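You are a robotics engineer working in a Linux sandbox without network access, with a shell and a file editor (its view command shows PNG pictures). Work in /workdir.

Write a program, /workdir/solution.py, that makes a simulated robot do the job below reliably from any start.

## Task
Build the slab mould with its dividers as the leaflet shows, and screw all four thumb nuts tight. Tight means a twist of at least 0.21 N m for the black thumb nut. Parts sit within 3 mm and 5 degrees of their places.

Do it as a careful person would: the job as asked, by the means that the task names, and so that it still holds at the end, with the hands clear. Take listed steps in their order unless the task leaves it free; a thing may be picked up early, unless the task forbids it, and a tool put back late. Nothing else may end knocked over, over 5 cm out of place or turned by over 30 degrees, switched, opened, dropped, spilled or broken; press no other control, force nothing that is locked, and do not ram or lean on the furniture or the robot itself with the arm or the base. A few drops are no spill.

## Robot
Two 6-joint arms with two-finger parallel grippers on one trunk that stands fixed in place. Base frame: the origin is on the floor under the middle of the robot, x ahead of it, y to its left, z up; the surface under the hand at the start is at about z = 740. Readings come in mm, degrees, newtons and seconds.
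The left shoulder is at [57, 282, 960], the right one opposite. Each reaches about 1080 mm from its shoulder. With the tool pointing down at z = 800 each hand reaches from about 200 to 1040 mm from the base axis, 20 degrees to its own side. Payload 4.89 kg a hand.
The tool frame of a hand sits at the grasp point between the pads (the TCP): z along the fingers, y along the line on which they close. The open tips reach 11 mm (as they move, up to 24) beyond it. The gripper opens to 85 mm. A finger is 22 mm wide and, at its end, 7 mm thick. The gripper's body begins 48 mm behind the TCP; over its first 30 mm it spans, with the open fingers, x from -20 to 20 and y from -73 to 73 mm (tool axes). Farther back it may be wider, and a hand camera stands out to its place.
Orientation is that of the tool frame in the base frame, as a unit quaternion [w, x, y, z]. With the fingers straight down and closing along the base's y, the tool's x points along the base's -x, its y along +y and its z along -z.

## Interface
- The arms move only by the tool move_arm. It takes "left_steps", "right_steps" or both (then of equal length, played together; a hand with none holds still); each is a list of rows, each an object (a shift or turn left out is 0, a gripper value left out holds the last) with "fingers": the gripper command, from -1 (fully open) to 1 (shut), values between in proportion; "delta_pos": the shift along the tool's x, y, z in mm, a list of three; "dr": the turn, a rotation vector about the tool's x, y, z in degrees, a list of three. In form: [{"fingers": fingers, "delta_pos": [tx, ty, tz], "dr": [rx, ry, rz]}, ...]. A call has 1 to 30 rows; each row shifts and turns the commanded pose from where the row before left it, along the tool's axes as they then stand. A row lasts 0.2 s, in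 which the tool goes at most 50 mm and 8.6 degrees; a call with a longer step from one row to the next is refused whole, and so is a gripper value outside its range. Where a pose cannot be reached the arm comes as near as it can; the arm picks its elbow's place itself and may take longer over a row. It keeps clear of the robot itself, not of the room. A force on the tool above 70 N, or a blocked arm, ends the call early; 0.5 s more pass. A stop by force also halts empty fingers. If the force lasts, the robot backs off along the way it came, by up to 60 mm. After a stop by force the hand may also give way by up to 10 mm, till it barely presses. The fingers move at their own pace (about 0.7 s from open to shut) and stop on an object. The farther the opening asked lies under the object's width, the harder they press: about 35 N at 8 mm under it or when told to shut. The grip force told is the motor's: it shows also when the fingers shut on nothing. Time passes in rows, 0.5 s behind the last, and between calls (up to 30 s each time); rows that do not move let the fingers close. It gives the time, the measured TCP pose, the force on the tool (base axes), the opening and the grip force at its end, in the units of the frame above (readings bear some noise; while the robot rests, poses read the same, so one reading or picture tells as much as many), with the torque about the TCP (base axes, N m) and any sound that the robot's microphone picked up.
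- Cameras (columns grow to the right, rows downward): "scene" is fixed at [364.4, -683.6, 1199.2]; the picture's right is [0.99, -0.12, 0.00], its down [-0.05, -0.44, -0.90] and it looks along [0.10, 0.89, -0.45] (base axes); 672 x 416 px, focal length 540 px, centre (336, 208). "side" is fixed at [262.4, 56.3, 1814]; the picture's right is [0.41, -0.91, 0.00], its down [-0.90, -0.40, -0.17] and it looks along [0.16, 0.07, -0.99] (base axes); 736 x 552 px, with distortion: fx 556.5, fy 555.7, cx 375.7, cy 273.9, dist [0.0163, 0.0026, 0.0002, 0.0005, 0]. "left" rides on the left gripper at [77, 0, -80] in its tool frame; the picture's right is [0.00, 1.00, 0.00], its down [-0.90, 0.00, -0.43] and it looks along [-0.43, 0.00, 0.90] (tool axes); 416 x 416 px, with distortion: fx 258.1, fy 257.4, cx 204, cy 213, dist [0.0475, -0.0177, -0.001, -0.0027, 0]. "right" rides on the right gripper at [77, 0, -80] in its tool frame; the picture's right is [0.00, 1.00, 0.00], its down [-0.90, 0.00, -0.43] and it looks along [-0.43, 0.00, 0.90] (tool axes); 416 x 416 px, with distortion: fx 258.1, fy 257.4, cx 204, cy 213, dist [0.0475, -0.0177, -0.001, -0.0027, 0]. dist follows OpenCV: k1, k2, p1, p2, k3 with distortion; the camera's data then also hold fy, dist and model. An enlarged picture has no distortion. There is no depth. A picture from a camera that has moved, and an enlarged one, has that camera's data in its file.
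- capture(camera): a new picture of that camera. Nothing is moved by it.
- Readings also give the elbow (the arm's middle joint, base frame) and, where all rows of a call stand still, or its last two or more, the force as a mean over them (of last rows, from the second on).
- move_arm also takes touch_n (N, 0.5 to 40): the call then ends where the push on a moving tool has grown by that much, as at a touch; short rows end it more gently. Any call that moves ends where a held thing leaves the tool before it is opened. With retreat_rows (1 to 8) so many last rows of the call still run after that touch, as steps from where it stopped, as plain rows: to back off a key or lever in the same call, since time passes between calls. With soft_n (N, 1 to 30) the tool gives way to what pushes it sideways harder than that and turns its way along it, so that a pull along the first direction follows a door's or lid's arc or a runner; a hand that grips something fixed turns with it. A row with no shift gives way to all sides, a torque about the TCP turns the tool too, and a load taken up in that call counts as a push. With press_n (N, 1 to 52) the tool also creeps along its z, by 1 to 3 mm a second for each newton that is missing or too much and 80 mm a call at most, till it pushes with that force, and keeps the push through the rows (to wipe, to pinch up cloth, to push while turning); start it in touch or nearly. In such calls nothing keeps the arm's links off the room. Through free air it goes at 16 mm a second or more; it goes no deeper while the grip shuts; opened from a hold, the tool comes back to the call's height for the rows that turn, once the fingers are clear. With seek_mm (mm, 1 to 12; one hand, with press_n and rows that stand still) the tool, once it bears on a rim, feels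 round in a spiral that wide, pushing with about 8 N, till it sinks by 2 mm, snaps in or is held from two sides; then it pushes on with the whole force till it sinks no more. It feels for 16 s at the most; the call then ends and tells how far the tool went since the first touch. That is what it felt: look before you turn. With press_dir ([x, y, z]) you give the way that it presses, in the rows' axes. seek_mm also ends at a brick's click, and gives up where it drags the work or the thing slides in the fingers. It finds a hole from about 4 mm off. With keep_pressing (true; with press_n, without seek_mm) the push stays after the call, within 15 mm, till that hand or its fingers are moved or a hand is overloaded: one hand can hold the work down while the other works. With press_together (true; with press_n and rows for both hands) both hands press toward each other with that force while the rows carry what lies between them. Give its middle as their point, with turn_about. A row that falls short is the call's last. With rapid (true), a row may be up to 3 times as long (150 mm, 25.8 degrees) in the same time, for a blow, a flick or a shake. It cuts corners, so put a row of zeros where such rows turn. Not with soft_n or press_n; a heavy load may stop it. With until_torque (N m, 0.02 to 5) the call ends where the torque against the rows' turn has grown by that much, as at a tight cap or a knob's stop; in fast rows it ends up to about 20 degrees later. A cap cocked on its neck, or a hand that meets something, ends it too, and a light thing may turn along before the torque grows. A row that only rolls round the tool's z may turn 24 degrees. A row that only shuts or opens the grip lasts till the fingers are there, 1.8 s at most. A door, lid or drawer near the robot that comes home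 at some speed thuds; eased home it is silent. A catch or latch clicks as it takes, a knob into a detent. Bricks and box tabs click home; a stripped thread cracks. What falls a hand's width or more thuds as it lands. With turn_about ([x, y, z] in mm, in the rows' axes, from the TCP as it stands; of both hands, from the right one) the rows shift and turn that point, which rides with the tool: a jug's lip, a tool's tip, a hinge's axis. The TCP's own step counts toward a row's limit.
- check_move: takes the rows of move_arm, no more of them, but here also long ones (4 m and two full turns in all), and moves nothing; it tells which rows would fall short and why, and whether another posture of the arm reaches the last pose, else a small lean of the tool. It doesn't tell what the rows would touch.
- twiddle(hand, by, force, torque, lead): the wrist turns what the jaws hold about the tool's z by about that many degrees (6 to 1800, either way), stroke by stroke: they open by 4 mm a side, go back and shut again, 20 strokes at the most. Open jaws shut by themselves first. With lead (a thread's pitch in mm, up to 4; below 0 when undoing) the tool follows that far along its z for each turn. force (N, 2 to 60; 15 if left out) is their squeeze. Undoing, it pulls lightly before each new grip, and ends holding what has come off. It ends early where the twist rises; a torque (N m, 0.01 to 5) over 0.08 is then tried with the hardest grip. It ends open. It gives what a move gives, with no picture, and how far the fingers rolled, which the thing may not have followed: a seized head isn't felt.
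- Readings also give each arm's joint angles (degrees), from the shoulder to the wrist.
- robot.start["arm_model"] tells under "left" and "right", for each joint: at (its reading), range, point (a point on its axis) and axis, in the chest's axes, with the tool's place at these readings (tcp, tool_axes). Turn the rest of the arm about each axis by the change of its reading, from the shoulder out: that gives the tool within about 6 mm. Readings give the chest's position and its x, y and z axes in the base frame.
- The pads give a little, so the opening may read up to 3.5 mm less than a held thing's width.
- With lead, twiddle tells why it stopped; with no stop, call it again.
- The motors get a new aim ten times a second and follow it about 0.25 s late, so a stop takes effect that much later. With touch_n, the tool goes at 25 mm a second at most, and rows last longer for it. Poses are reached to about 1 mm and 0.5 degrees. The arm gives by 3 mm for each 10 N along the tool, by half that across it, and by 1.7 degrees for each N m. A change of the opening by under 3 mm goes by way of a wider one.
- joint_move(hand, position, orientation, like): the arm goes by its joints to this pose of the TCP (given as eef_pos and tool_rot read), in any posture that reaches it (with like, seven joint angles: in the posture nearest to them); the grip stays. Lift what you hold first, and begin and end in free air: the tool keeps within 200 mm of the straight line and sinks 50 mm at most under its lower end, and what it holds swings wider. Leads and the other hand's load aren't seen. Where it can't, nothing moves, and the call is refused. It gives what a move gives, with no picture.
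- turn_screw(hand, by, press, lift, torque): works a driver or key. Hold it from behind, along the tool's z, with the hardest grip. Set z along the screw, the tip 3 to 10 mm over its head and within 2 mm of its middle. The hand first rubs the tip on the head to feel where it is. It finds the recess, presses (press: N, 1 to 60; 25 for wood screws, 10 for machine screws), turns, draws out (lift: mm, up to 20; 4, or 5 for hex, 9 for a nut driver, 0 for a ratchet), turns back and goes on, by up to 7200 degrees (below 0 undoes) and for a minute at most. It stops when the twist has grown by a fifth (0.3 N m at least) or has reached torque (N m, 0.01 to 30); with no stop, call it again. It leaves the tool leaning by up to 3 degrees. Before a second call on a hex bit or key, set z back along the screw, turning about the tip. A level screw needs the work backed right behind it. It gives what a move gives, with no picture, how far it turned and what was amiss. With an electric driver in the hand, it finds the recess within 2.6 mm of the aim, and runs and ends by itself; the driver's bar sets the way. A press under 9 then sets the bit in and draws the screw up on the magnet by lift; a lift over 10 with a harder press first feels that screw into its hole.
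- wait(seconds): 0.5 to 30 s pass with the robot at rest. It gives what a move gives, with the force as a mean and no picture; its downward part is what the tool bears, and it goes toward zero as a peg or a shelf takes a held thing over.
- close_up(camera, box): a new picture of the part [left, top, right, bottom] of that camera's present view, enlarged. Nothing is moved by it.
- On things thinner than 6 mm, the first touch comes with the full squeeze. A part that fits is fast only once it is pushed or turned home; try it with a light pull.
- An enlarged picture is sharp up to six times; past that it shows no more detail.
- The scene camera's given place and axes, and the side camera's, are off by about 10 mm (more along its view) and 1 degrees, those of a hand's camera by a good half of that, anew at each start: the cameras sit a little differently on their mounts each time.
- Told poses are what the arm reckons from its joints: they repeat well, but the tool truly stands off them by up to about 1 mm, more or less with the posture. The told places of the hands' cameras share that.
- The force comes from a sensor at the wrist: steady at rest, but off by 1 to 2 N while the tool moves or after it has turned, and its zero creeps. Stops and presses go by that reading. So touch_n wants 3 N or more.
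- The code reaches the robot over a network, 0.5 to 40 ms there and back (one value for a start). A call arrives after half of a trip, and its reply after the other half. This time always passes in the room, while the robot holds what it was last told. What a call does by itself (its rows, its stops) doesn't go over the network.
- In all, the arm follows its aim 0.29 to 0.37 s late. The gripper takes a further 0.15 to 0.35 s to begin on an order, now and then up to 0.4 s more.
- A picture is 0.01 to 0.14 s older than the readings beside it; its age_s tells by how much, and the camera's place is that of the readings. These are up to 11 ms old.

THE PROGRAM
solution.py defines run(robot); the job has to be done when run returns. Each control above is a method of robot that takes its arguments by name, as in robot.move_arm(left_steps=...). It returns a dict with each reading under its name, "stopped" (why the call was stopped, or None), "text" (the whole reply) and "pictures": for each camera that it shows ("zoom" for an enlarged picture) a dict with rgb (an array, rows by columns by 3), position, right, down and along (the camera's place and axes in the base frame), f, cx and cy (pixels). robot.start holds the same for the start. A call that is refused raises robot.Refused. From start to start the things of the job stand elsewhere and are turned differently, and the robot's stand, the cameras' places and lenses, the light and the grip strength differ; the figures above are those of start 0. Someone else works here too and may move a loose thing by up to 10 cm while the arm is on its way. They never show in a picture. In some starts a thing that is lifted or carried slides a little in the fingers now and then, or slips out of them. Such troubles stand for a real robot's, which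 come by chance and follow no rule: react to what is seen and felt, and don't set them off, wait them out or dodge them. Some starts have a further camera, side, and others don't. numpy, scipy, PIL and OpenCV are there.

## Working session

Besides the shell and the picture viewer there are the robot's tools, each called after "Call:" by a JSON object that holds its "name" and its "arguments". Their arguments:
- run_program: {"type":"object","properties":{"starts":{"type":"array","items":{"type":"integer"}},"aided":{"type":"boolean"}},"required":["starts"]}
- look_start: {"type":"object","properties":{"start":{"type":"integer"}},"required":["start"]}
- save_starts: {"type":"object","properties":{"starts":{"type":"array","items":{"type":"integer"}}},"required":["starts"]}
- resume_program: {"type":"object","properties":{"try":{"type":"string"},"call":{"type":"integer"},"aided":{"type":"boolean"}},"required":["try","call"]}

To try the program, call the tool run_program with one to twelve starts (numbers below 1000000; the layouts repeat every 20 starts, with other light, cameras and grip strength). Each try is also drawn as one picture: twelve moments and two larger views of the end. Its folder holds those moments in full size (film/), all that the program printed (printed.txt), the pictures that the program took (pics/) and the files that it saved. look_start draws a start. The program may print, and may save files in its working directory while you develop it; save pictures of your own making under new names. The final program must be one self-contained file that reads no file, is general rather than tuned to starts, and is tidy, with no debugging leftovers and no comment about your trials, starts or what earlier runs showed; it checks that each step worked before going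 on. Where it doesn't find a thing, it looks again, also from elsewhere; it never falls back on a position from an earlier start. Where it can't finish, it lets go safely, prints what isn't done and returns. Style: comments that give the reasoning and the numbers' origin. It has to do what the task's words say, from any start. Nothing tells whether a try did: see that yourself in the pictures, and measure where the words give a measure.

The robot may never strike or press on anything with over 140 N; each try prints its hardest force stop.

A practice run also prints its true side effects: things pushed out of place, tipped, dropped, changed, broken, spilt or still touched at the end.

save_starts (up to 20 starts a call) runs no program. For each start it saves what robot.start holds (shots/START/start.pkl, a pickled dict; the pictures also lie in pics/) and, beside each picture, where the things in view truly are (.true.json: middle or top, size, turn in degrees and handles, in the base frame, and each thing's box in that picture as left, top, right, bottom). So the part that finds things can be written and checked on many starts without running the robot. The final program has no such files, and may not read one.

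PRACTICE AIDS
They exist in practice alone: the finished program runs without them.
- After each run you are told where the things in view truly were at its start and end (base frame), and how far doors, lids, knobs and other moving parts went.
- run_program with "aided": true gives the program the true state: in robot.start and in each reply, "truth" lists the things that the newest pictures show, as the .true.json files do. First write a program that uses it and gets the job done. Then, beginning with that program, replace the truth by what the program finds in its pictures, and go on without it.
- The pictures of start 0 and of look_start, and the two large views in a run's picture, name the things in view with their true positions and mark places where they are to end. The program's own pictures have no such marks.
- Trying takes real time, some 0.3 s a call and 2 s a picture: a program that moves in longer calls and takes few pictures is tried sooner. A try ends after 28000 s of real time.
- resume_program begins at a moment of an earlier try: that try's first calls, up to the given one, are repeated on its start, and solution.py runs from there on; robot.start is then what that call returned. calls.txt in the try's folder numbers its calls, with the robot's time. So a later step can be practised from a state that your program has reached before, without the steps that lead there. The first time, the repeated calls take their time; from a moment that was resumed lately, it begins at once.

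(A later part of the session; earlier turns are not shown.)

```bash
cd /workdir; ls runs/039_start134; wc -l runs/039_start134/calls.txt; tail -n 260 runs/039_start134/calls.txt | cut -c1-200 | head -n 130; ls runs/039_start134/pics | tail -n 60
```

```text
calls.txt
film
film.png
pics
printed.txt
solution.py
954 runs/039_start134/calls.txt
695 1107.8 s move_arm
696 1110.0 s move_arm
697 1111.3 s move_arm
698 1111.3 s close_up
699 1112.7 s move_arm
700 1114.2 s move_arm
701 1117.1 s move_arm
702 1118.4 s move_arm
703 1118.5 s close_up
704 1120.0 s move_arm
705 1122.5 s move_arm
706 1126.5 s move_arm
707 1127.4 s move_arm
708 1128.7 s move_arm
709 1130.2 s move_arm
710 1131.8 s move_arm
711 1132.7 s move_arm
712 1134.0 s move_arm
713 1136.5 s move_arm
714 1138.0 s move_arm
715 1139.5 s move_arm
716 1141.1 s move_arm
717 1142.6 s move_arm
718 1144.1 s move_arm
719 1145.6 s move_arm
720 1147.2 s move_arm
721 1148.7 s move_arm
722 1150.2 s move_arm
723 1151.7 s move_arm
724 1153.2 s move_arm
725 1154.7 s move_arm
726 1156.2 s move_arm
727 1157.8 s move_arm
728 1159.3 s move_arm
729 1160.8 s move_arm
730 1162.3 s move_arm
731 1163.8 s move_arm
732 1165.4 s move_arm
733 1166.9 s move_arm
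734 1168.4 s move_arm
735 1169.9 s move_arm
736 1171.5 s move_arm
737 1173.0 s move_arm
738 1176.3 s move_arm
739 1177.6 s move_arm
740 1179.9 s move_arm
741 1181.2 s move_arm
742 1185.4 s move_arm
743 1188.4 s move_arm
744 1189.7 s move_arm
745 1191.8 s move_arm
746 1200.1 s move_arm
747 1203.8 s move_arm
748 1203.8 s check_move
749 1205.1 s move_arm
750 1209.1 s move_arm
751 1214.6 s move_arm
752 1214.6 s close_up
753 1215.0 s close_up
754 1215.0 s close_up
755 1215.2 s check_move
756 1217.5 s move_arm
757 1221.4 s move_arm
758 1224.7 s move_arm
759 1224.8 s close_up
760 1227.8 s move_arm
761 1227.9 s close_up
762 1229.3 s move_arm
763 1233.2 s move_arm
764 1236.0 s move_arm
765 1240.5 s move_arm
766 1241.8 s move_arm
767 1241.8 s close_up
768 1244.6 s move_arm
769 1244.7 s check_move
770 1247.0 s move_arm
771 1247.0 s close_up
772 1247.4 s check_move
773 1249.7 s move_arm
774 1256.0 s move_arm
775 1258.4 s move_arm
776 1258.4 s close_up
777 1258.8 s close_up
778 1258.8 s close_up
779 1259.0 s check_move
780 1261.3 s move_arm
781 1265.4 s move_arm
782 1268.5 s move_arm
783 1268.6 s close_up
784 1271.6 s move_arm
785 1271.7 s close_up
786 1273.1 s move_arm
787 1277.3 s move_arm
788 1279.8 s move_arm
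789 1284.3 s move_arm
790 1285.6 s move_arm
791 1285.7 s close_up
792 1287.0 s move_arm
793 1288.6 s move_arm
794 1290.1 s move_arm
795 1291.9 s move_arm
796 1294.8 s move_arm
797 1294.9 s check_move
798 1297.2 s move_arm
799 1297.2 s close_up
800 1297.8 s close_up
801 1297.8 s close_up
802 1298.0 s check_move
803 1300.3 s move_arm
804 1304.2 s move_arm
805 1307.2 s move_arm
806 1308.5 s move_arm
807 1308.5 s close_up
808 1311.6 s move_arm
809 1311.6 s close_up
810 1313.1 s move_arm
811 1317.2 s move_arm
812 1319.7 s move_arm
813 1324.3 s move_arm
814 1325.6 s move_arm
815 1325.6 s close_up
816 1327.0 s move_arm
817 1328.5 s move_arm
818 1330.2 s move_arm
819 1333.2 s move_arm
820 1333.2 s check_move
821 1334.5 s move_arm
822 1340.9 s move_arm
823 1343.2 s move_arm
824 1343.2 s close_up
883_zoom.json
883_zoom.png
884_zoom.json
884_zoom.png
885_zoom.json
885_zoom.png
890_zoom.json
890_zoom.png
892_zoom.json
892_zoom.png
898_zoom.json
898_zoom.png
906_zoom.json
906_zoom.png
907_zoom.json
907_zoom.png
908_zoom.json
908_zoom.png
913_zoom.json
913_zoom.png
915_zoom.json
915_zoom.png
922_zoom.json
922_zoom.png
936_zoom.json
936_zoom.png
937_zoom.json
937_zoom.png
938_zoom.json
938_zoom.png
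947_zoom.json
947_zoom.png
948_zoom.json
948_zoom.png
949_zoom.json
949_zoom.png
954_zoom.json
954_zoom.png
956_zoom.json
956_zoom.png
963_zoom.json
963_zoom.png
971_zoom.json
971_zoom.png
972_zoom.json
972_zoom.png
973_zoom.json
973_zoom.png
978_zoom.json
978_zoom.png
980_zoom.json
980_zoom.png
986_zoom.json
986_zoom.png
994_zoom.json
994_zoom.png
995_zoom.json
995_zoom.png
996_zoom.json
996_zoom.png
```

View /workdir/runs/039_start134/film.png

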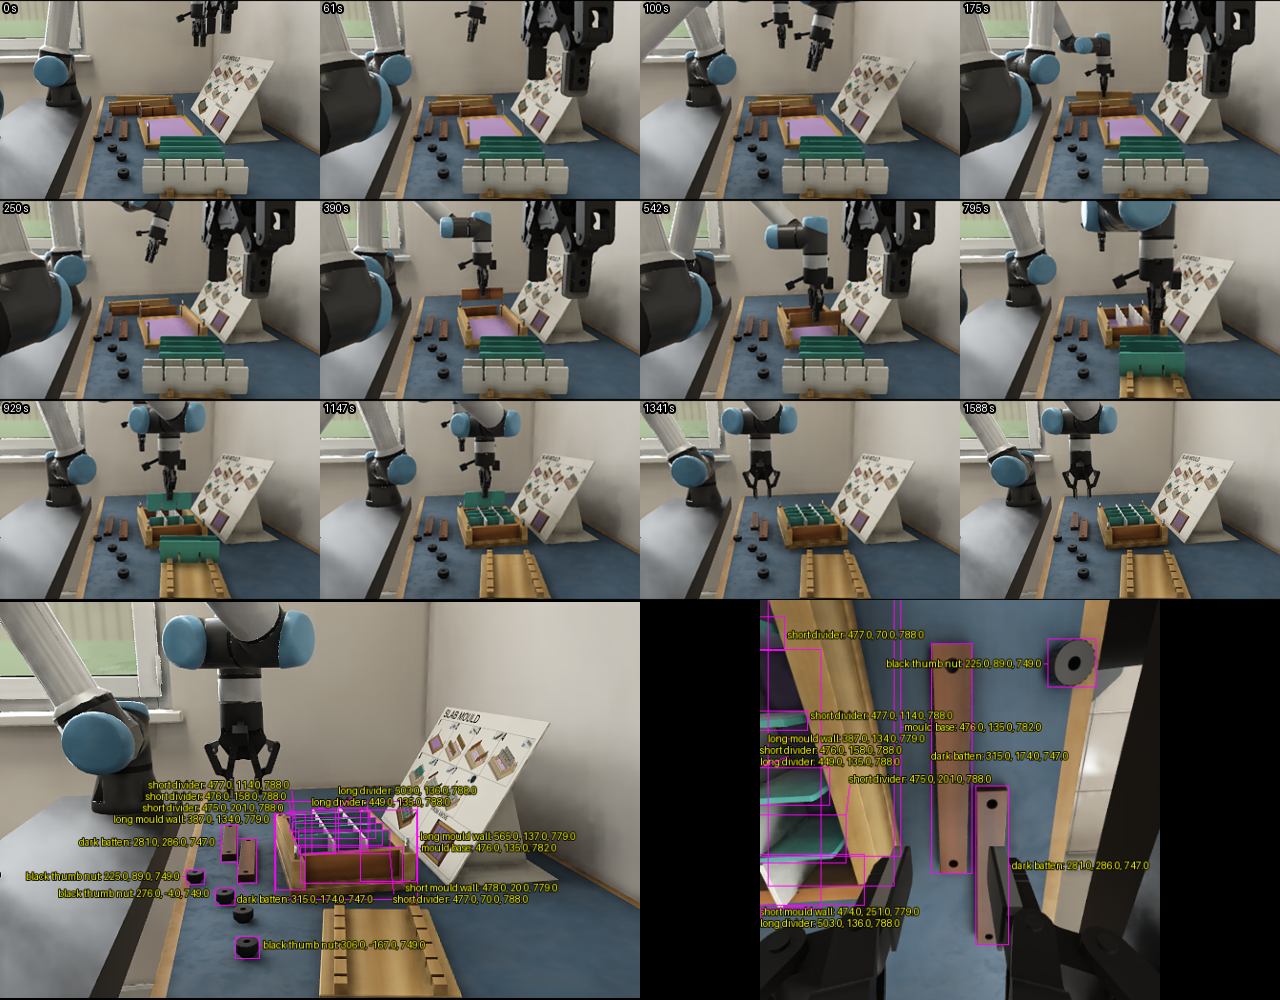

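```bash
cd /workdir; sed -n 1,75p src/b_kit.py; cat dev/pic_at.py dev/tile.py | head -60; ls runs/039_start134/pics | sort -n | tail -n 120 | grep png | tr '\n' ' '; cat dev/cfg.json; cat dev/build.sh; ls dev
```

```text
# ---------------------------------------------------------------------------- the kit
# Sizes are as measured in close-ups of the parts. The mould's frame has its origin in the
# middle of the liner's surface, x along the long walls and z up.

BASE_SIZE = (296.0, 204.0)
LINER_OVER_TABLE = 17.0
STUD_X, STUD_Y, STUD_TOP = 132.0, 89.0, 67.0
STUD_SHOULDER = 55.0        # where the thread ends and the wider shank begins
THREAD_PITCH = 1.25
WALL_TOP = 45.0
SHORT_WALL_X = 115.5        # middle of the long walls' 16.2 mm grooves
LONG_DIVIDER_Y = 27.0       # middle of the short walls' 5.2 mm grooves
SHORT_DIVIDER_X = (-66.0, -22.0, 22.0, 66.0)    # the long dividers' 5.2 mm slots
DIVIDER_TOP = 62.0          # their slots are half as deep
CHAMFER = 1.5               # on the dividers' corners and slot mouths


def edge(start, end, z=0.0):
    """Rows of (x, y, z, outward normal x, y) along an edge that has the part on its left.

    Short edges get as many as 8 points, since they alone fix a part's place along its length.
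    """
    start, end = np.array(start, float), np.array(end, float)
    length = np.linalg.norm(end - start)
    way = (end - start) / length
    margin = min(1.5, 0.3 * length)     # corners are rounded
    steps = np.linspace(margin, length - margin, max(8, int(length / 1.5)))
    return np.array([[*(start + s * way), z, way[1], -way[0]] for s in steps])


def circle(x, radius, hole=False, count=36):
    turn = np.linspace(0, 2 * math.pi, count, endpoint=False)
    rim = np.c_[np.cos(turn), np.sin(turn)]
    return np.c_[rim * radius + [x, 0], np.zeros(count), -rim if hole else rim]


def bar(length, width, notches=(), notch_width=0.0, notch_depth=0.0):
    """The outline of a rectangle with notches in its +y side."""
    x, y = length / 2, width / 2
    corners = [(-x, y), (-x, -y), (x, -y), (x, y)]
    for middle in sorted(notches, reverse=True):
        right, left = middle + notch_width / 2, middle - notch_width / 2
        corners += [(right, y), (right, y - notch_depth), (left, y - notch_depth), (left, y)]
    return np.vstack([edge(a, b) for a, b in zip(corners, corners[1:] + corners[:1])])


def divider_top(length):
    """The outline of a 4 mm sheet's top edge, within its bevels; its ends show at the foot of their chamfers."""
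    outline = bar(length, 3.7)
    outline[np.abs(outline[:, 3]) > 0.5, 2] = -CHAMFER
    return outline


def rim_side(start, end, radius):
    """The two sides of a round stretch of a nut that lies on its rim."""
    return np.vstack([edge((start, -radius), (end, -radius), -14.5), edge((end, radius), (start, radius), -14.5)])


def rim_end(x, radius):
    """The upper half of one of that nut's end faces."""
    turn = np.linspace(0.5, math.pi - 0.5, 16)
    return np.array([(x, radius * math.cos(a), radius * math.sin(a) - 14.5, np.sign(x), 0) for a in turn])


class Kind:
    """A kind of part.

    rest: the height of its top over the table where it waits. grip_depth: how far the
    fingertips go down its sides. landmark: how far from its middle a groove, hole or end lies;
    seen from straight above, that tells its place whatever its exact height. perch: the height
    in the mould of what it can stand on, when its turn has come, to be gripped anew.
    """

    def __init__(self, name, size, outline, rest, grip_depth, landmark=0.0, grooved=False, perch=None):
        self.name, self.outline, self.rest, self.grooved = name, outline, rest, grooved
import glob,re,sys
def pic_at(run):
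    calls=[l.split() for l in open(f'/workdir/runs/{run}/calls.txt')]
    cu=[int(c[0]) for c in calls if 'close_up' in c]
    pics=sorted(glob.glob(f'/workdir/runs/{run}/pics/*_zoom.png'),key=lambda p:int(re.search(r'(\d+)_zoom',p).group(1)))
    return dict(zip(cu,pics))
if __name__=='__main__':
    m=pic_at(sys.argv[1]); a,b=int(sys.argv[2]),int(sys.argv[3])
    print(' '.join(p for c,p in m.items() if a<=c<=b))
import sys,cv2,numpy as np
out=sys.argv[1]; cols=int(sys.argv[2]); size=int(sys.argv[3])
ims=[]
for f in sys.argv[4:]:
    im=cv2.imread(f); s=size/max(im.shape[:2]); im=cv2.resize(im,None,fx=s,fy=s,interpolation=cv2.INTER_CUBIC if s>1 else cv2.INTER_AREA)
    cv2.putText(im,f.split('/')[-1][:-4],(3,14),0,0.45,(0,255,255),1)
    ims.append(im)
H=max(i.shape[0] for i in ims);W=max(i.shape[1] for i in ims)
ims=[cv2.copyMakeBorder(i,0,H-i.shape[0],0,W-i.shape[1],0) for i in ims]
while len(ims)%cols: ims.append(np.zeros_like(ims[0]))
cv2.imwrite(out,np.vstack([np.hstack(ims[i:i+cols]) for i in range(0,len(ims),cols)]))
693_zoom.png 742_zoom.png 743_zoom.png 744_zoom.png 747_zoom.png 749_zoom.png 753_zoom.png 758_zoom.png 809_zoom.png 810_zoom.png 811_zoom.png 816_zoom.png 818_zoom.png 824_zoom.png 828_zoom.png 833_zoom.png 834_zoom.png 835_zoom.png 840_zoom.png 842_zoom.png 849_zoom.png 857_zoom.png 858_zoom.png 859_zoom.png 865_zoom.png 867_zoom.png 873_zoom.png 883_zoom.png 884_zoom.png 885_zoom.png 890_zoom.png 892_zoom.png 898_zoom.png 906_zoom.png 907_zoom.png 908_zoom.png 913_zoom.png 915_zoom.png 922_zoom.png 936_zoom.png 937_zoom.png 938_zoom.png 947_zoom.png 948_zoom.png 949_zoom.png 954_zoom.png 956_zoom.png 963_zoom.png 971_zoom.png 972_zoom.png 973_zoom.png 978_zoom.png 980_zoom.png 986_zoom.png 994_zoom.png 995_zoom.png 996_zoom.png 1001_zoom.png 1003_zoom.png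 1010_zoom.png {"exec":"/workdir/dev/x_rack.py"}
#!/bin/bash
# dev/build.sh [extra.py]  -> solution.py with DEV lines
cd /workdir; cat src/[a-z]_*.py $1 > solution.py; python3 -m py_compile solution.py && rm -rf __pycache__
build.sh
calib.py
cfg.json
check_end.py
cols.py
ed.py
end_tiles.py
ends
explib.py
final.sh
harness.py
layouts.py
log.sh
meas.py
mont.py
off.py
off_state.py
pic_at.py
ramp.py
stats.py
summ.py
t_boss.py
t_calib.py
t_cam.py
t_fallen.py
t_force.py
t_guess.py
t_nuts.py
t_nuts2.py
t_survey.py
tile.py
unused.py
x_drop.py
x_fallen.py
x_insert.py
x_mix.py
x_nut.py
x_nut2.py
x_nut3.py
x_nutlook.py
x_park.py
x_play.py
x_prof.py
x_rack.py
x_side.py
x_tight.py
x_tri.py
x_zone.py
```

```bash
cd /workdir; cat src/e_hand.py; cat dev/harness.py
```

```text
# ---------------------------------------------------------------------------- the hands
# A hand's frame is its tool frame turned so that z points up from the fingers: it equals the
# base's axes when the fingers point down and the camera is on the robot's side.

TOOL_AXES = np.diag([-1.0, 1.0, -1.0])
PICTURE_SIZE = 416
FULL_GAP = 85.0
TIP_REACH = 24.0            # of the fingertips beyond the TCP, at small openings
WRIST_HEIGHT = 242.0        # of the wrist over the TCP, from the arm's model
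WRIST_OFFSET = 127.0        # of the wrist from the arm's plane, from the arm's model
SENSOR_HEIGHT = 138.0       # over the TCP: the lever at which the force's creep shows in the torque
FORCE_CREEP = 2.0           # N, at the most, within the minute after a tare


def tip_reach(gap):
    """The fingers swing on links: their tips reach 24 mm beyond the TCP when shut, 11 mm when open."""
    return TIP_REACH - 13 * (gap / FULL_GAP) ** 2


def gripper_outline(gap):
    """Points on the gripper's flanks, in the hand's frame, as measured in a picture from the side."""
    heights = np.arange(0, 96, 1.5)     # over the fingertips
    flank = np.interp(heights, [0, 7, 37, 44, 60, 95], np.r_[gap / 2 + np.array([7, 13, 13, 32, 37]), 67])
    return np.array([(x * (11 if z < 37 else 18), side * y, z - TIP_REACH)
                     for y, z in zip(flank, heights) for side in (-1, 1) for x in (-1, -0.5, 0, 0.5, 1)])


class Hand:
    def __init__(self, robot, side):
        self.robot, self.side = robot, side
        self.outward = 1 if side == "left" else -1
        self.axis = np.array(robot.start["chest position"]) + robot.start["arm_model"][side]["point"][0]
        self.mount, self.gains = np.eye(4), np.ones(3)
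        self.held = None
        self.liner_height = None    # as this hand sees it, once its camera is calibrated
        self._read(robot.start)
        self.aim = self.pose        # the commanded pose, which the rows of a call start from

    def _read(self, reply):
        w, x, y, z = reply[self.side + "_tool_rot"]
        self.pose = np.eye(4)
        self.pose[:3, :3] = Rotation.from_quat([x, y, z, w]).as_matrix() @ TOOL_AXES
        self.pose[:3, 3] = reply[self.side + "_eef_pos"]
        self.gap = reply[self.side + "_finger_gap"]
        self.force = np.array(reply[self.side + "_force"])
        self.torque = np.array(reply[self.side + "_wrist_torque"])
        self.reply = reply

    @property
    def lens(self):
        """The camera's place in the hand's frame."""
        return (CAMERA_ON_HAND @ self.mount)[:3, 3]

    def stretch(self, goal):
        """The level distance from the arm's axis to its wrist; its links allow up to 900 mm."""
        return float(np.linalg.norm(apply(goal, [0, 0, WRIST_HEIGHT])[:2] - self.axis[:2]))

    def heading(self, goal):
        """The yaw that puts the last joint in the middle of its range of 170 degrees either way."""
        dx, dy = goal[:2, 3] - self.axis[:2]
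        return math.degrees(math.atan2(dy, dx) + self.outward * math.asin(min(1.0, WRIST_OFFSET / math.hypot(dx, dy))))

    def can_roll_to(self, goal, spare=15):
        return abs(wrap(yaw_of(goal) - self.heading(goal))) < 170 - spare

    def can_go(self, *goals):
        """Whether the arm gets through these poses without meeting the robot itself."""
        path = []
        for goal in goals:
            path += self.line(path[-1] if path else self.aim, goal, speed=250, turn=45, eased=False)
        return "every row is in reach" in self.robot.check_move(**{self.side + "_steps": self._rows(path)})["text"]

    def has_lost(self, held):
        """Fingers that are told to shut close up when the part leaves them."""
        return self.gap < held.kind.width / 2 or "left the tool" in (self.reply["stopped"] or "")

    def _rows(self, path):
        rows = []
        for here, there in zip([self.aim] + path, path):
            step = inv(here) @ there
            turn = Rotation.from_matrix(step[:3, :3]).as_rotvec(degrees=True)
            rows.append({"delta_pos": (TOOL_AXES @ step[:3, 3]).tolist(), "dr": (TOOL_AXES @ turn).tolist()})
        return rows

    def follow(self, path, still=2, gap=None, **options):
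        """Moves through poses, a row each, and rests for `still` rows. False if it was stopped."""
        rows = self._rows(path) + [{"delta_pos": [0, 0, 0]} for _ in range(still)]
        if gap is not None:
            rows[0]["fingers"] = 1 - 2 * gap / FULL_GAP
        for first in range(0, len(rows), 30):
            self._read(self.robot.move_arm(**{self.side + "_steps": rows[first:first + 30]}, **options))
            if self.reply["stopped"]:
                note("stopped:", self.reply["stopped"])  #DEV
                self.aim = self.pose
            if self.held is not None and self.has_lost(self.held):
                lost, self.held = self.held, None
                self.open_to(lost.kind.opening)     # else the robot stops the next move for the same loss
                raise Slipped(f"the {lost.kind.name} has slipped out of the fingers")
            if self.reply["stopped"]:
                return False
        self.aim = path[-1] if path else self.aim
        return True

    def line(self, start, goal, speed=45.0, turn=8.0, eased=True):
        """Poses from start to goal, `speed` mm or `turn` degrees a row, within the last joint's range."""
        def numbers(frame):
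            yaw, pitch, roll = angles(frame)
            return np.r_[frame[:3, 3], self.heading(frame) + wrap(yaw - self.heading(frame)), pitch, roll]

        first, last = numbers(start), numbers(goal)
        rows = max(np.linalg.norm(last[:3] - first[:3]) / speed, np.abs(last[3:] - first[3:]).sum() / turn)
        steps = np.ones(max(1, math.ceil(rows)))
        if eased and rows > 0.4:
            steps = np.r_[0.3, 0.6, steps[1:], 0.6, 0.3]
        return [pose(*(first + share * (last - first))) for share in np.cumsum(steps) / steps.sum()]

    def go(self, *goals, speed=45.0, gap=None):
        """Moves through free air, by straight lines; raises Trouble if it does not get there."""
        path = []
        for goal in goals:
            path += self.line(path[-1] if path else self.aim, goal, speed)
        if not self.follow(path, gap=gap):
            raise Trouble(f"the {self.side} arm was stopped on its way: {self.reply['stopped']}")
        # Poses are reached to 1 mm and half a degree; more shows that the aim was lost track of.
        for retry in (True, False):
            miss = inv(goals[-1]) @ self.pose
            if np.linalg.norm(miss[:3, 3]) < 1.8 and np.abs(angles(miss)).max() < 0.8:
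                return
            note("missed by", show(miss))  #DEV
            self.aim = self.pose
            if retry and np.linalg.norm(miss[:3, 3]) < 12:
                self.follow(self.line(self.aim, goals[-1], speed))
            elif np.linalg.norm(miss[:3, 3]) > 4:
                raise Trouble(f"the {self.side} arm cannot reach {np.round(goals[-1][:3, 3])}")

    def travel(self, goal, over, gap=None):
        """Goes to a pose by a way that keeps the TCP at least as high as `over` while it moves level."""
        goals = [goal]
        if apart(self.aim, goal) > 8 or abs(yaw_of(self.aim) - yaw_of(goal)) > 8:
            goals = [at_height(self.aim, over)] if self.aim[2, 3] < over - 1 else []
            goals += [at_height(goal, over), goal] if goal[2, 3] < over - 1 else [goal]
        self.go(*goals, gap=gap)

    def align(self, goal, points, tolerance):
        """Goes to a pose so that points that ride with the hand are within tolerance, level.

        The arm aims in steps of 1 mm and half a degree, on a grid that lies differently after
        each larger move. So the hand backs off and comes in again until the rest is small.
        """
        for attempt in range(9):
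            miss = np.abs(apply(inv(goal) @ self.pose, points) - points)[:, :2].max()
            if miss < tolerance + 0.04 * attempt:
                note("  align", attempt, f"{miss:.2f}")  #DEV
                return
            # Part of each miss is taken as an error in the reckoned aim, the rest as the grid's.
            error = inv(self.aim) @ self.pose
            self.aim = self.aim @ pose(*(0.4 * np.r_[error[:3, 3], angles(error)]))
            self.follow([goal @ pose(1.5, 1.5, 4, yaw=2.0), goal])

    def feel(self, goal, speed, touch):
        """Goes toward a pose, `speed` mm a row, till the push has grown by `touch` newtons. True if it did."""
        return not self.follow(self.line(self.aim, goal, speed, eased=False), still=0, touch_n=touch)

    def feel_down(self, to_z, speed, touch=4.0):
        return self.feel(at_height(self.aim, to_z), speed, touch)

    def tare(self):
        """Takes the force and torque in free air as zero.

        After a turn of the wrist the sensor reads up to 6 N off, until a call that feels for a
        touch; so such a call comes first.
        """
        self.follow([raised(self.aim, 0.2)], still=0, touch_n=20)
        self.follow([], still=3)
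        self.zero = self.force, self.torque

    def load(self, depth):
        """The force and the torque about the TCP since tare(), in the hand's axes, of a touch `depth` under the TCP.

        The force's zero creeps, while the torque about the sensor stays true. That torque gives
        the force along y. Along x, a push under one end adds to it, so there it only tells what
        share of the reading to believe.
        """
        axes, sensor = self.pose[:3, :3], np.array([0, 0, SENSOR_HEIGHT / 1000])
        force, torque = (self.force - self.zero[0]) @ axes, (self.torque - self.zero[1]) @ axes
        about_sensor = torque - np.cross(sensor, force)
        by_torque = np.array([-about_sensor[1], about_sensor[0]]) * 1000 / (SENSOR_HEIGHT + depth)
        force[0] -= np.clip(force[0] - np.median([0, force[0], by_torque[0]]), -FORCE_CREEP, FORCE_CREEP)
        force[1] = by_torque[1]
        return force, about_sensor + np.cross(sensor, force)

    def open_to(self, gap):
        self._read(self.robot.move_arm(**{self.side + "_steps": [{"fingers": 1 - 2 * gap / FULL_GAP}]}))

    def twiddle(self, by, torque):
        """Screws a nut down, stroke by stroke. Gives the degrees turned and whether that twist was reached."""
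        self._read(self.robot.twiddle(hand=self.side, by=by, force=15, torque=torque, lead=THREAD_PITCH))
        self.aim = self.pose
        return self.reply["fingers rolled"], "rose to the torque" in (self.reply["stopped"] or "")

    def _picture(self, box):
        return self.robot.close_up(camera=self.side, box=box)["pictures"]["zoom"]

    def look(self):
        """The whole picture. It is asked for as an enlargement, since these have no distortion."""
        picture = self._picture([0, 0, PICTURE_SIZE, PICTURE_SIZE])
        self.gains = white_balance(picture["rgb"], self.gains)
        return View(picture, self.pose[:3, 3], self.mount, self.gains)

    def zoom(self, points, margin):
        """An enlarged picture of the points, with a margin in mm round them."""
        lens = self.robot.start["pictures"][self.side]
        local = apply(inv(self.pose @ CAMERA_ON_HAND @ self.mount), np.atleast_2d(points))
        depth = np.maximum(local[:, 2:], 20.0)
        slopes = local[:, :2] / depth
        slopes *= 1 + lens["dist"][0] * np.sum(slopes ** 2, axis=1, keepdims=True)
        pixels, rim = slopes * lens["f"] + [lens["cx"], lens["cy"]], margin * lens["f"] / depth
        low = np.clip((pixels - rim).min(axis=0), 0, PICTURE_SIZE)
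        high = np.clip((pixels + rim).max(axis=0), 0, PICTURE_SIZE)
        # Enlargements are sharp up to six times.
        size = math.ceil(min(max(np.max(high - low), PICTURE_SIZE / 6), PICTURE_SIZE))
        left, top = (int(c) for c in np.clip((low + high - size) / 2, 0, PICTURE_SIZE - size))
        return View(self._picture([left, top, left + size, top + size]), self.pose[:3, 3], self.mount, self.gains)

    def over(self, point, height, yaw=0.0, pitch=0.0, ahead=0.0, aside=0.0):
        """The hand's pose with its camera `height` over a point, which lies `ahead` and `aside` of it."""
        goal = pose(*point, yaw) @ pose(-ahead, -aside, height, pitch=pitch)
        return goal @ pose(*-self.lens)




# ============ DEV harness: counts calls, saves state, resumes
import pickle, os, traceback, json as _json
class _Counting:
    def __init__(self, robot, n=0):
        self._r, self.n, self.start, self.Refused = robot, n, robot.start, robot.Refused
    def __getattr__(self, name):
        f = getattr(self._r, name)
        def call(**kw):
            self.n += 1
            r = f(**kw)
            if r.get("time", 0) > _CFG.get("cap", 3300): note("TIME CAP"); raise SystemExit
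            if _CFG.get("verbose"):
                if name != "close_up": note("   [%d] %s" % (self.n, name), " | ".join(l for l in r["text"].split("\n") if not l.startswith(("left_", "right_", "chest"))), {k: v for k, v in r.items() if not k.startswith(("left_", "right_", "chest", "text", "pictures", "truth"))})
            if "truth" in r and name == "close_up": _watch(r)
            return r
        return call
_known, _last, _job = {}, {}, []
_NAMES = {"long wall": "long mould wall", "short wall": "short mould wall", "batten": "dark batten", "thumb nut": "black thumb nut"}
def _watch(r):
    job = _job[0]; h = job.active; mine = None
    if h is not None and h.held is not None:
        c = [t for t in r["truth"] if t["name"] == _NAMES.get(h.held.kind.upright.name, h.held.kind.upright.name)]
        c = [t for t in c if np.linalg.norm(np.array(t["centre"]) - h.pose[:3, 3]) < 75]
        if c:
            mine = min(c, key=lambda t: np.linalg.norm(np.array(t["centre"]) - h.pose[:3, 3]))
            l = np.r_[apply(inv(h.pose), mine["centre"]), mine["tilt"]]
            if _last.get("id") != id(h.held) or np.abs(l - _last["l"]).max() > 1.6:
                note("  TRUE in hand" if _last.get("id") != id(h.held) else "!!TRUE slid", np.round(l, 1), "zext", mine["foot_top_z"][1] - mine["foot_top_z"][0], "call", job.robot.n)
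                _last.update(id=id(h.held), l=l)
    for t in r["truth"]:
        if t is mine: continue
        k = _known.setdefault(t["name"], [])
        p = np.array(t["centre"])
        if not k or min(np.linalg.norm(p - q) for q in k) > 6:
            inm = job.mould is not None and np.all(np.abs(apply(inv(job.mould), p)[:2]) < (140, 95)) and "base" not in t["name"]
            if job.guesses and not inm and np.linalg.norm(p - h.pose[:3, 3]) > 45 or t["tilt"] > 3:
                note("!!TRUE new place", t["name"], t["centre"], "yaw", t["yaw"], "tilt", t["tilt"], "call", job.robot.n, "t", h.reply["time"])
            k.append(p)
_BASES = [[525.0, 164.0], [614.0, 119.0], [633.0, 91.0], [533.0, 97.0], [596.0, 69.0], [597.0, 137.0], [535.0, 30.0], [470.0, 131.0], [511.0, 65.0], [560.0, -21.0], [590.0, 181.0], [561.0, 107.0], [558.0, 74.0], [522.0, 97.0], [476.0, 135.0], [466.0, 32.0], [556.0, 24.0], [510.0, 138.0], [481.0, 147.0], [497.0, -2.0]]
def _layout(job): return int(np.argmin(np.linalg.norm(np.array(_BASES) - job.home, axis=1)))
_CFG = _json.load(open("/workdir/dev/cfg.json"))
def _pack(o):
    if isinstance(o, View):
        return ("View", dict(o.__dict__, rgb=o.rgb.astype(np.float16)))
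    return o
def _save(job):
    kinds = {k.name: v for k, v in job.guesses.items()}
    hands = {h.side: {k: v for k, v in h.__dict__.items() if k not in ("robot", "reply", "held")} for h in (job.left, job.right)}
    rest = {k: v for k, v in job.__dict__.items() if k not in ("robot", "left", "right", "active", "guesses", "overview", "steps", "done") and not callable(v)}
    rest["done"] = [s.name for s in job.done]
    st = dict(hands=hands, guesses=kinds, overview=[_pack(v)[1] for v in job.overview], rest=rest, active=job.active.side,
              n=job.robot.n, start={k: job.robot.start[k] for k in ("arm_model", "chest position")},
              lens={s: {k: v for k, v in job.robot.start["pictures"][s].items() if k != "rgb"} for s in ("left", "right")})
    pickle.dump(st, open("state_%d.pkl" % job.robot.n, "wb"))
    _json.dump([float(c) for h in (job.left, job.right) for c in h.pose[:3, 3]], open("state_%d.json" % job.robot.n, "w"))
    note("#### saved at call", job.robot.n, "done", len(job.done), "t", job.active.reply["time"])
def _load(robot):
    import glob
    here = np.r_[robot.start["left_eef_pos"], robot.start["right_eef_pos"]]
    fs = sorted(glob.glob("/workdir/runs/*/state_*.json"), reverse=True)
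    path = next(f for f in fs if np.abs(np.array(_json.load(open(f))) - here).max() < 0.45)[:-4] + "pkl"
    note("resuming", path)
    st = pickle.load(open(path, "rb"))
    robot.n = st["n"]
    first = dict(robot.start); first.update(st["start"]); first["pictures"] = st["lens"]
    r = robot._r.wait(seconds=0.5); robot.n += 1
    for k, v in r.items():
        if k != "pictures": first.setdefault(k, v)
    robot.start = first
    job = Job(robot)
    for h in (job.left, job.right):
        h.__dict__.update(st["hands"][h.side])
    job.__dict__.update(st["rest"]); job.active = getattr(job, st["active"])
    job.done = [s for step in job.steps for s in step if s.name in job.done]
    if job.home is None: job.home = job.mould[:2, 3]
    names = {k.name: k for k in (LONG_WALL, SHORT_WALL, LONG_DIVIDER, SHORT_DIVIDER, BATTEN, NUT)}
    names.update({k.fallen.name: k.fallen for k in list(names.values()) if k.fallen})
    job.guesses = {names[k]: v for k, v in st["guesses"].items()}
    for d in st["overview"]:
        v = View.__new__(View); v.__dict__.update(d); v.rgb = v.rgb.astype(np.float32); job.overview.append(v)
    return job
_attempt = Job.attempt
def _wrapped(self, *a):
    if _CFG.get("save", True) and self.mould is not None: _save(self)
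    if len(self.done) >= _CFG.get("stop_after", 99): raise SystemExit
    return _attempt(self, *a)
Job.attempt = _wrapped
_log = []
def note(*w):
    _log.append(" ".join(str(x) for x in w)); open("log.txt", "a").write(_log[-1] + "\n")
def run(robot):
    robot = _Counting(robot)
    try:
        job = _load(robot) if robot.start["time"] > 1 else Job(robot)
        _job.append(job)
        if _CFG.get("skip"): job.steps = [s for s in job.steps if not any(w in s[0].name for w in _CFG["skip"])]
        if _CFG.get("exec"):
            exec(open(_CFG["exec"]).read(), dict(globals(), job=job, robot=robot))
        else:
            job.work()
            note("ALL DONE", job.active.reply["time"])
    except SystemExit:
        pass
    except Exception:
        note(traceback.format_exc()); print(traceback.format_exc()[-250:])
```

```bash
cd /workdir; sed -n 75,117p src/b_kit.py; cd runs/039_start134/pics; python3 ../../../dev/tile.py /workdir/view/t134.png 4 330 809_zoom.png 816_zoom.png 818_zoom.png 824_zoom.png 833_zoom.png 840_zoom.png 842_zoom.png 849_zoom.png 857_zoom.png 865_zoom.png 867_zoom.png 873_zoom.png; cd /workdir; cat dev/x_rack.py; cat dev/ed.py; sed -n 1075,1170p solution.py
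```

```text
        self.name, self.outline, self.rest, self.grooved = name, outline, rest, grooved
        self.length, self.width, self.height = size
        self.grip_depth, self.landmark, self.perch = grip_depth, landmark, perch
        self.opening = self.width + 8       # narrow, so that a finger fits between parts that lie side by side
        self.upright, self.fallen = self, None

    def may_fall(self, slots=(), slots_up=True):
        """Adds the shape that the part has when it lies on its side, with its top edge toward +y."""
        outline = bar(self.length, self.height, slots, 5.2, self.height / 2)
        outline[:, [0, 1, 3, 4]] *= 1 if slots_up else -1
        # At that grip depth the gripper's links still pass over a wall that stands beside it.
        self.fallen = Kind("fallen " + self.name, (self.length, self.height, self.width), outline,
                           rest=self.width, grip_depth=9)
        self.fallen.upright = self


LONG_WALL = Kind("long wall", (292, 20, 45),
                 np.vstack([bar(292, 20, (-SHORT_WALL_X, SHORT_WALL_X), 16.2, 5),
                            circle(-STUD_X, 4.8, True), circle(STUD_X, 4.8, True)]),
                 rest=45, grip_depth=32, landmark=SHORT_WALL_X, grooved=True, perch=0.0)
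SHORT_WALL = Kind("short wall", (167, 15, 45), bar(167, 15, (-LONG_DIVIDER_Y, LONG_DIVIDER_Y), 5.2, 4),
                  rest=45, grip_depth=32, landmark=75.5, grooved=True, perch=0.0)
LONG_DIVIDER = Kind("long divider", (223, 4, 62), divider_top(223), rest=74, grip_depth=28, landmark=103.5)
SHORT_DIVIDER = Kind("short divider", (157, 4, 62), divider_top(157), rest=74, grip_depth=28, landmark=70.5)
BATTEN = Kind("batten", (204, 28, 14),
              np.vstack([bar(204, 28), circle(-STUD_Y, 4.9, True), circle(STUD_Y, 4.9, True)]),
              rest=14, grip_depth=11, landmark=STUD_Y, perch=DIVIDER_TOP)
NUT = Kind("thumb nut", (29, 29, 18), np.vstack([circle(0, 13.5, count=60), circle(0, 4.3, True)]),
           rest=18, grip_depth=12, perch=WALL_TOP + BATTEN.height)
LINER_OUTLINE = bar(214, 156)
# A nut that was dropped may lie with its boss up, or on its rim; there its frame has its origin
# over the middle of the knob, and the boss toward -x.
NUT_BOSS_UP = Kind("upturned thumb nut", (29, 29, 18), circle(0, 9), rest=18, grip_depth=17)
NUT_ON_RIM = Kind("thumb nut on its rim", (18, 29, 29),
                  np.vstack([rim_side(-5.5, 5.5, 14.5), rim_side(-11, -7, 9), rim_end(6.5, 13.5), rim_end(-11.5, 8.5)]),
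                  rest=29, grip_depth=22)
NUT_BOSS_UP.upright = NUT_ON_RIM.upright = NUT
LONG_WALL.may_fall()
SHORT_WALL.may_fall()
LONG_DIVIDER.may_fall(SHORT_DIVIDER_X)
SHORT_DIVIDER.may_fall((-LONG_DIVIDER_Y, LONG_DIVIDER_Y), slots_up=False)


# practice only: lay a divider down on its rack, then let the program recover
lay=None; state={"n":0,"did":False}
PLAN={1:(LONG_DIVIDER,0,8,9),2:(LONG_DIVIDER,1,8,9),3:(LONG_DIVIDER,1,8,18),4:(SHORT_DIVIDER,0,8,7),5:(SHORT_DIVIDER,0,-8,14),6:(LONG_DIVIDER,0,-8,14),7:(SHORT_DIVIDER,1,8,-10)}
_pick=Job.pick
def pick(self,hand,kind,place,grip):
    held=_pick(self,hand,kind,place,grip)
    plan=PLAN.get(_layout(self))
    if plan and not state["did"] and kind is plan[0] and sum(s.kind is kind for s in self.done)==plan[1]:
        state["did"]=True
        out=place[:3,1]*(1 if place[1,1]<0 else -1)      # away from the mould
        sgn=1 if place[1,1]<0 else -1
        foot=place@pose(0,sgn*plan[3],-62+14+4)
        goal=foot@pose(roll=-sgn*plan[2])@pose(z=62)@grip
        hand.go(at_height(goal,hand.aim[2,3])); hand.feel(goal,3,6)
        hand.held=None; hand.open_to(30); hand.follow([],still=5); hand.go(raised(hand.aim,60))
        hand.look(); note("@@ laid down",plan[1:])
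        raise Slipped("laid down")
    return held
Job.pick=pick
_wr=Job.attempt
def att(self,*a):
    if self.mould is not None and self.home is not None:
        plan=PLAN.get(_layout(self))
        need=6 if plan and plan[0] is LONG_DIVIDER else 10
        if len(self.done)>=need: note("@@ RECOVERED",self.active.reply["time"]); raise SystemExit
    return _wr(self,*a)
Job.attempt=att
_CFG["cap"]=1500
job.work()
def sub(path, old, new):
    s=open(path).read(); assert s.count(old)==1,(path,old[:50],s.count(old)); open(path,'w').write(s.replace(old,new))
def between(path,a,b,new):
    s=open(path).read(); i=s.index(a); j=s.index(b,i); open(path,'w').write(s[:i]+new+s[j:])
J='/workdir/src/f_job.py'; H='/workdir/src/e_hand.py'; F='/workdir/src/d_fit.py'; V='/workdir/src/c_vision.py'; K='/workdir/src/b_kit.py'; G='/workdir/src/a_geometry.py'; D='/workdir/dev/harness.py'
        """Finds how the hand's camera really sits, from views of the liner at many poses.

        Heights tell the camera's lean, shifts its turn, yaws its place beside the fingers and
        pitches its place along them. The poses change little by little, so each view is foreseen well enough.
        """
        hand.mount = np.eye(4)
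        self.find_mould(hand)
        turn = yaw_of(self.mould) - 90
        corners = [(x, y, 0) for x in (-107, 107) for y in (-78, 78)]
        sightings, unclear = [], 0
        for yaw, pitch, height, aside in ((0, 0, 400, 0), (0, 0, 220, 0), (0, -20, 240, 0), (30, 10, 260, 0),
                                          (80, 0, 230, 0), (80, 0, 380, 0), (0, 14, 300, -120), (0, 14, 300, 120),
                                          (-80, 0, 380, 0), (-80, 0, 230, 0)):
            ahead = height * math.tan(math.radians(14 - 0.9 * pitch))
            goal = hand.over(self.mould[:3, 3], height, turn + yaw, pitch, ahead, aside)
            excess = max(0.0, hand.stretch(goal) - 820)     # a stretched arm looks from nearer itself
            goal[:2, 3] -= excess * (goal[:2, 3] - hand.axis[:2]) / np.linalg.norm(goal[:2, 3] - hand.axis[:2])
            hand.travel(goal, over=self.clear)
            rough = Fit([hand.look()], self.mould, LINER_OUTLINE, "liner", LEVEL_AND_HEIGHT, search=12, reach=7)
            views = [hand.zoom(apply(rough.pose, corner), 30) for corner in corners]
            fit = Fit(views, rough.pose, LINER_OUTLINE, "liner", range(6), reach=3)
            if not fit.sure(0.45):
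                unclear += 1
                continue
            sightings += [(view.hand, rows, apply(inv(view.camera), spots)) for view, rows, spots in fit.matches]
            hand.mount, self.mould, miss = solve_mount(sightings, hand.mount, self.mould)
        if unclear > 2 or miss > 0.5:
            raise Trouble(f"the {hand.side} camera's views of the liner do not agree")
        hand.liner_height = self.mould[2, 3]

    def survey(self):
        """Pictures of the whole table, in two rows, each hand taking its own side."""
        views = []
        for hand in (self.right, self.left) if self.active is self.right else (self.left, self.right):
            self.use(hand)
            near_y, far_y = self.home[1] + np.array((150, 400) if hand is self.left else (-160, -400))
            for x, y in ((650, near_y), (400, near_y), (400, far_y), (650, far_y)):
                views.append(self.look_down(hand, x, y))
        self.overview, self.guesses = views, {}

    def perched(self, kind, points):
        """Whether points lie on the mould, clear of its seats, where a loose part may stand."""
        x, y, _ = np.moveaxis(np.abs(apply(inv(self.mould), points)), -1, 0)
        return (kind.perch is not None) & (np.abs(x - STUD_X * (kind is NUT)) < kind.length / 2 + 14) & (y < 70)

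    def perch_level(self, kind):
        return self.mould[2, 3] + kind.perch + kind.height

    def at_rest(self, kind, place):
        """The pose, at the height at which a loose part's top is at that spot. A fallen one may lie at any."""
        if kind is not kind.upright:
            return place
        return at_height(place, self.perch_level(kind) if self.perched(kind, place[:3, 3]) else self.table + kind.rest)

    def loose_parts(self, plan, kind, allowed=True):
        """(score, pose) of the parts of a kind that a plan shows, other than those fitted; the best first."""
        # The table's rim is of the long walls' wood; other parts may lie over it.
        mask = plan.table(0 if kind.upright is LONG_WALL else 24)
        if kind is kind.upright and plan.z > self.table + kind.rest + 10:
            mask = self.perched(kind, plan.points)
        elif kind is kind.upright:
            local = np.abs(apply(inv(self.mould), plan.points))
            mask &= (local[..., 0] > BASE_SIZE[0] / 2 + 4) | (local[..., 1] > BASE_SIZE[1] / 2 + 8)
        found = []
        for score, place in plan.find(kind, mask & allowed):
            behind, aside = place[:2, 3] - self.home
            on_easel = behind > EASEL_FOOT and abs(aside) < 170
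            if behind < BACK_ROOM and abs(aside) < LEFT_ROOM + 30 and not on_easel:
                found.append((score, place))
        return found

    def guesses_for(self, kind):
        """Where the overview shows parts of a kind, in the order in which they are to be taken."""
        if kind in self.guesses:
            return self.guesses[kind]
        if kind is kind.upright:
            plan = Plan(self.overview, self.table + kind.rest, MAP_LOW, MAP_HIGH, 2.0)
            found = self.loose_parts(plan, kind, ~plan.leaflet())
            if kind.perch is not None:
                middle = self.mould[:2, 3]
                plan = Plan(self.overview, self.perch_level(kind), middle - 220, middle + 220, 2.0)
                found = sorted(found + self.loose_parts(plan, kind), key=lambda item: -item[0])
            places = [place for _, place in found]
            count = sum(seat.kind is kind for seat in self.open_seats())
            # Nuts go from left to right; other parts from the outside in, which makes room for the next.
            likely = sorted(places[:count], key=lambda p: -p[1, 3] if kind is NUT else -apart(p, self.mould))
            places = likely + places[count:count + 1]
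        else:
            plans = [Plan(self.overview, self.table + kind.rest + z, MAP_LOW, MAP_HIGH, 3.0) for z in FALLEN_LEVELS]
            found = [item for plan in plans for item in self.loose_parts(plan, kind) if item[0] > 0.4]
            places = []
            for _, place in sorted(found, key=lambda item: -item[0]):
                if len(places) < 3 and all(apart(place, better) > 60 for better in places):
                    places.append(place)
        self.guesses[kind] = places
        return places
```

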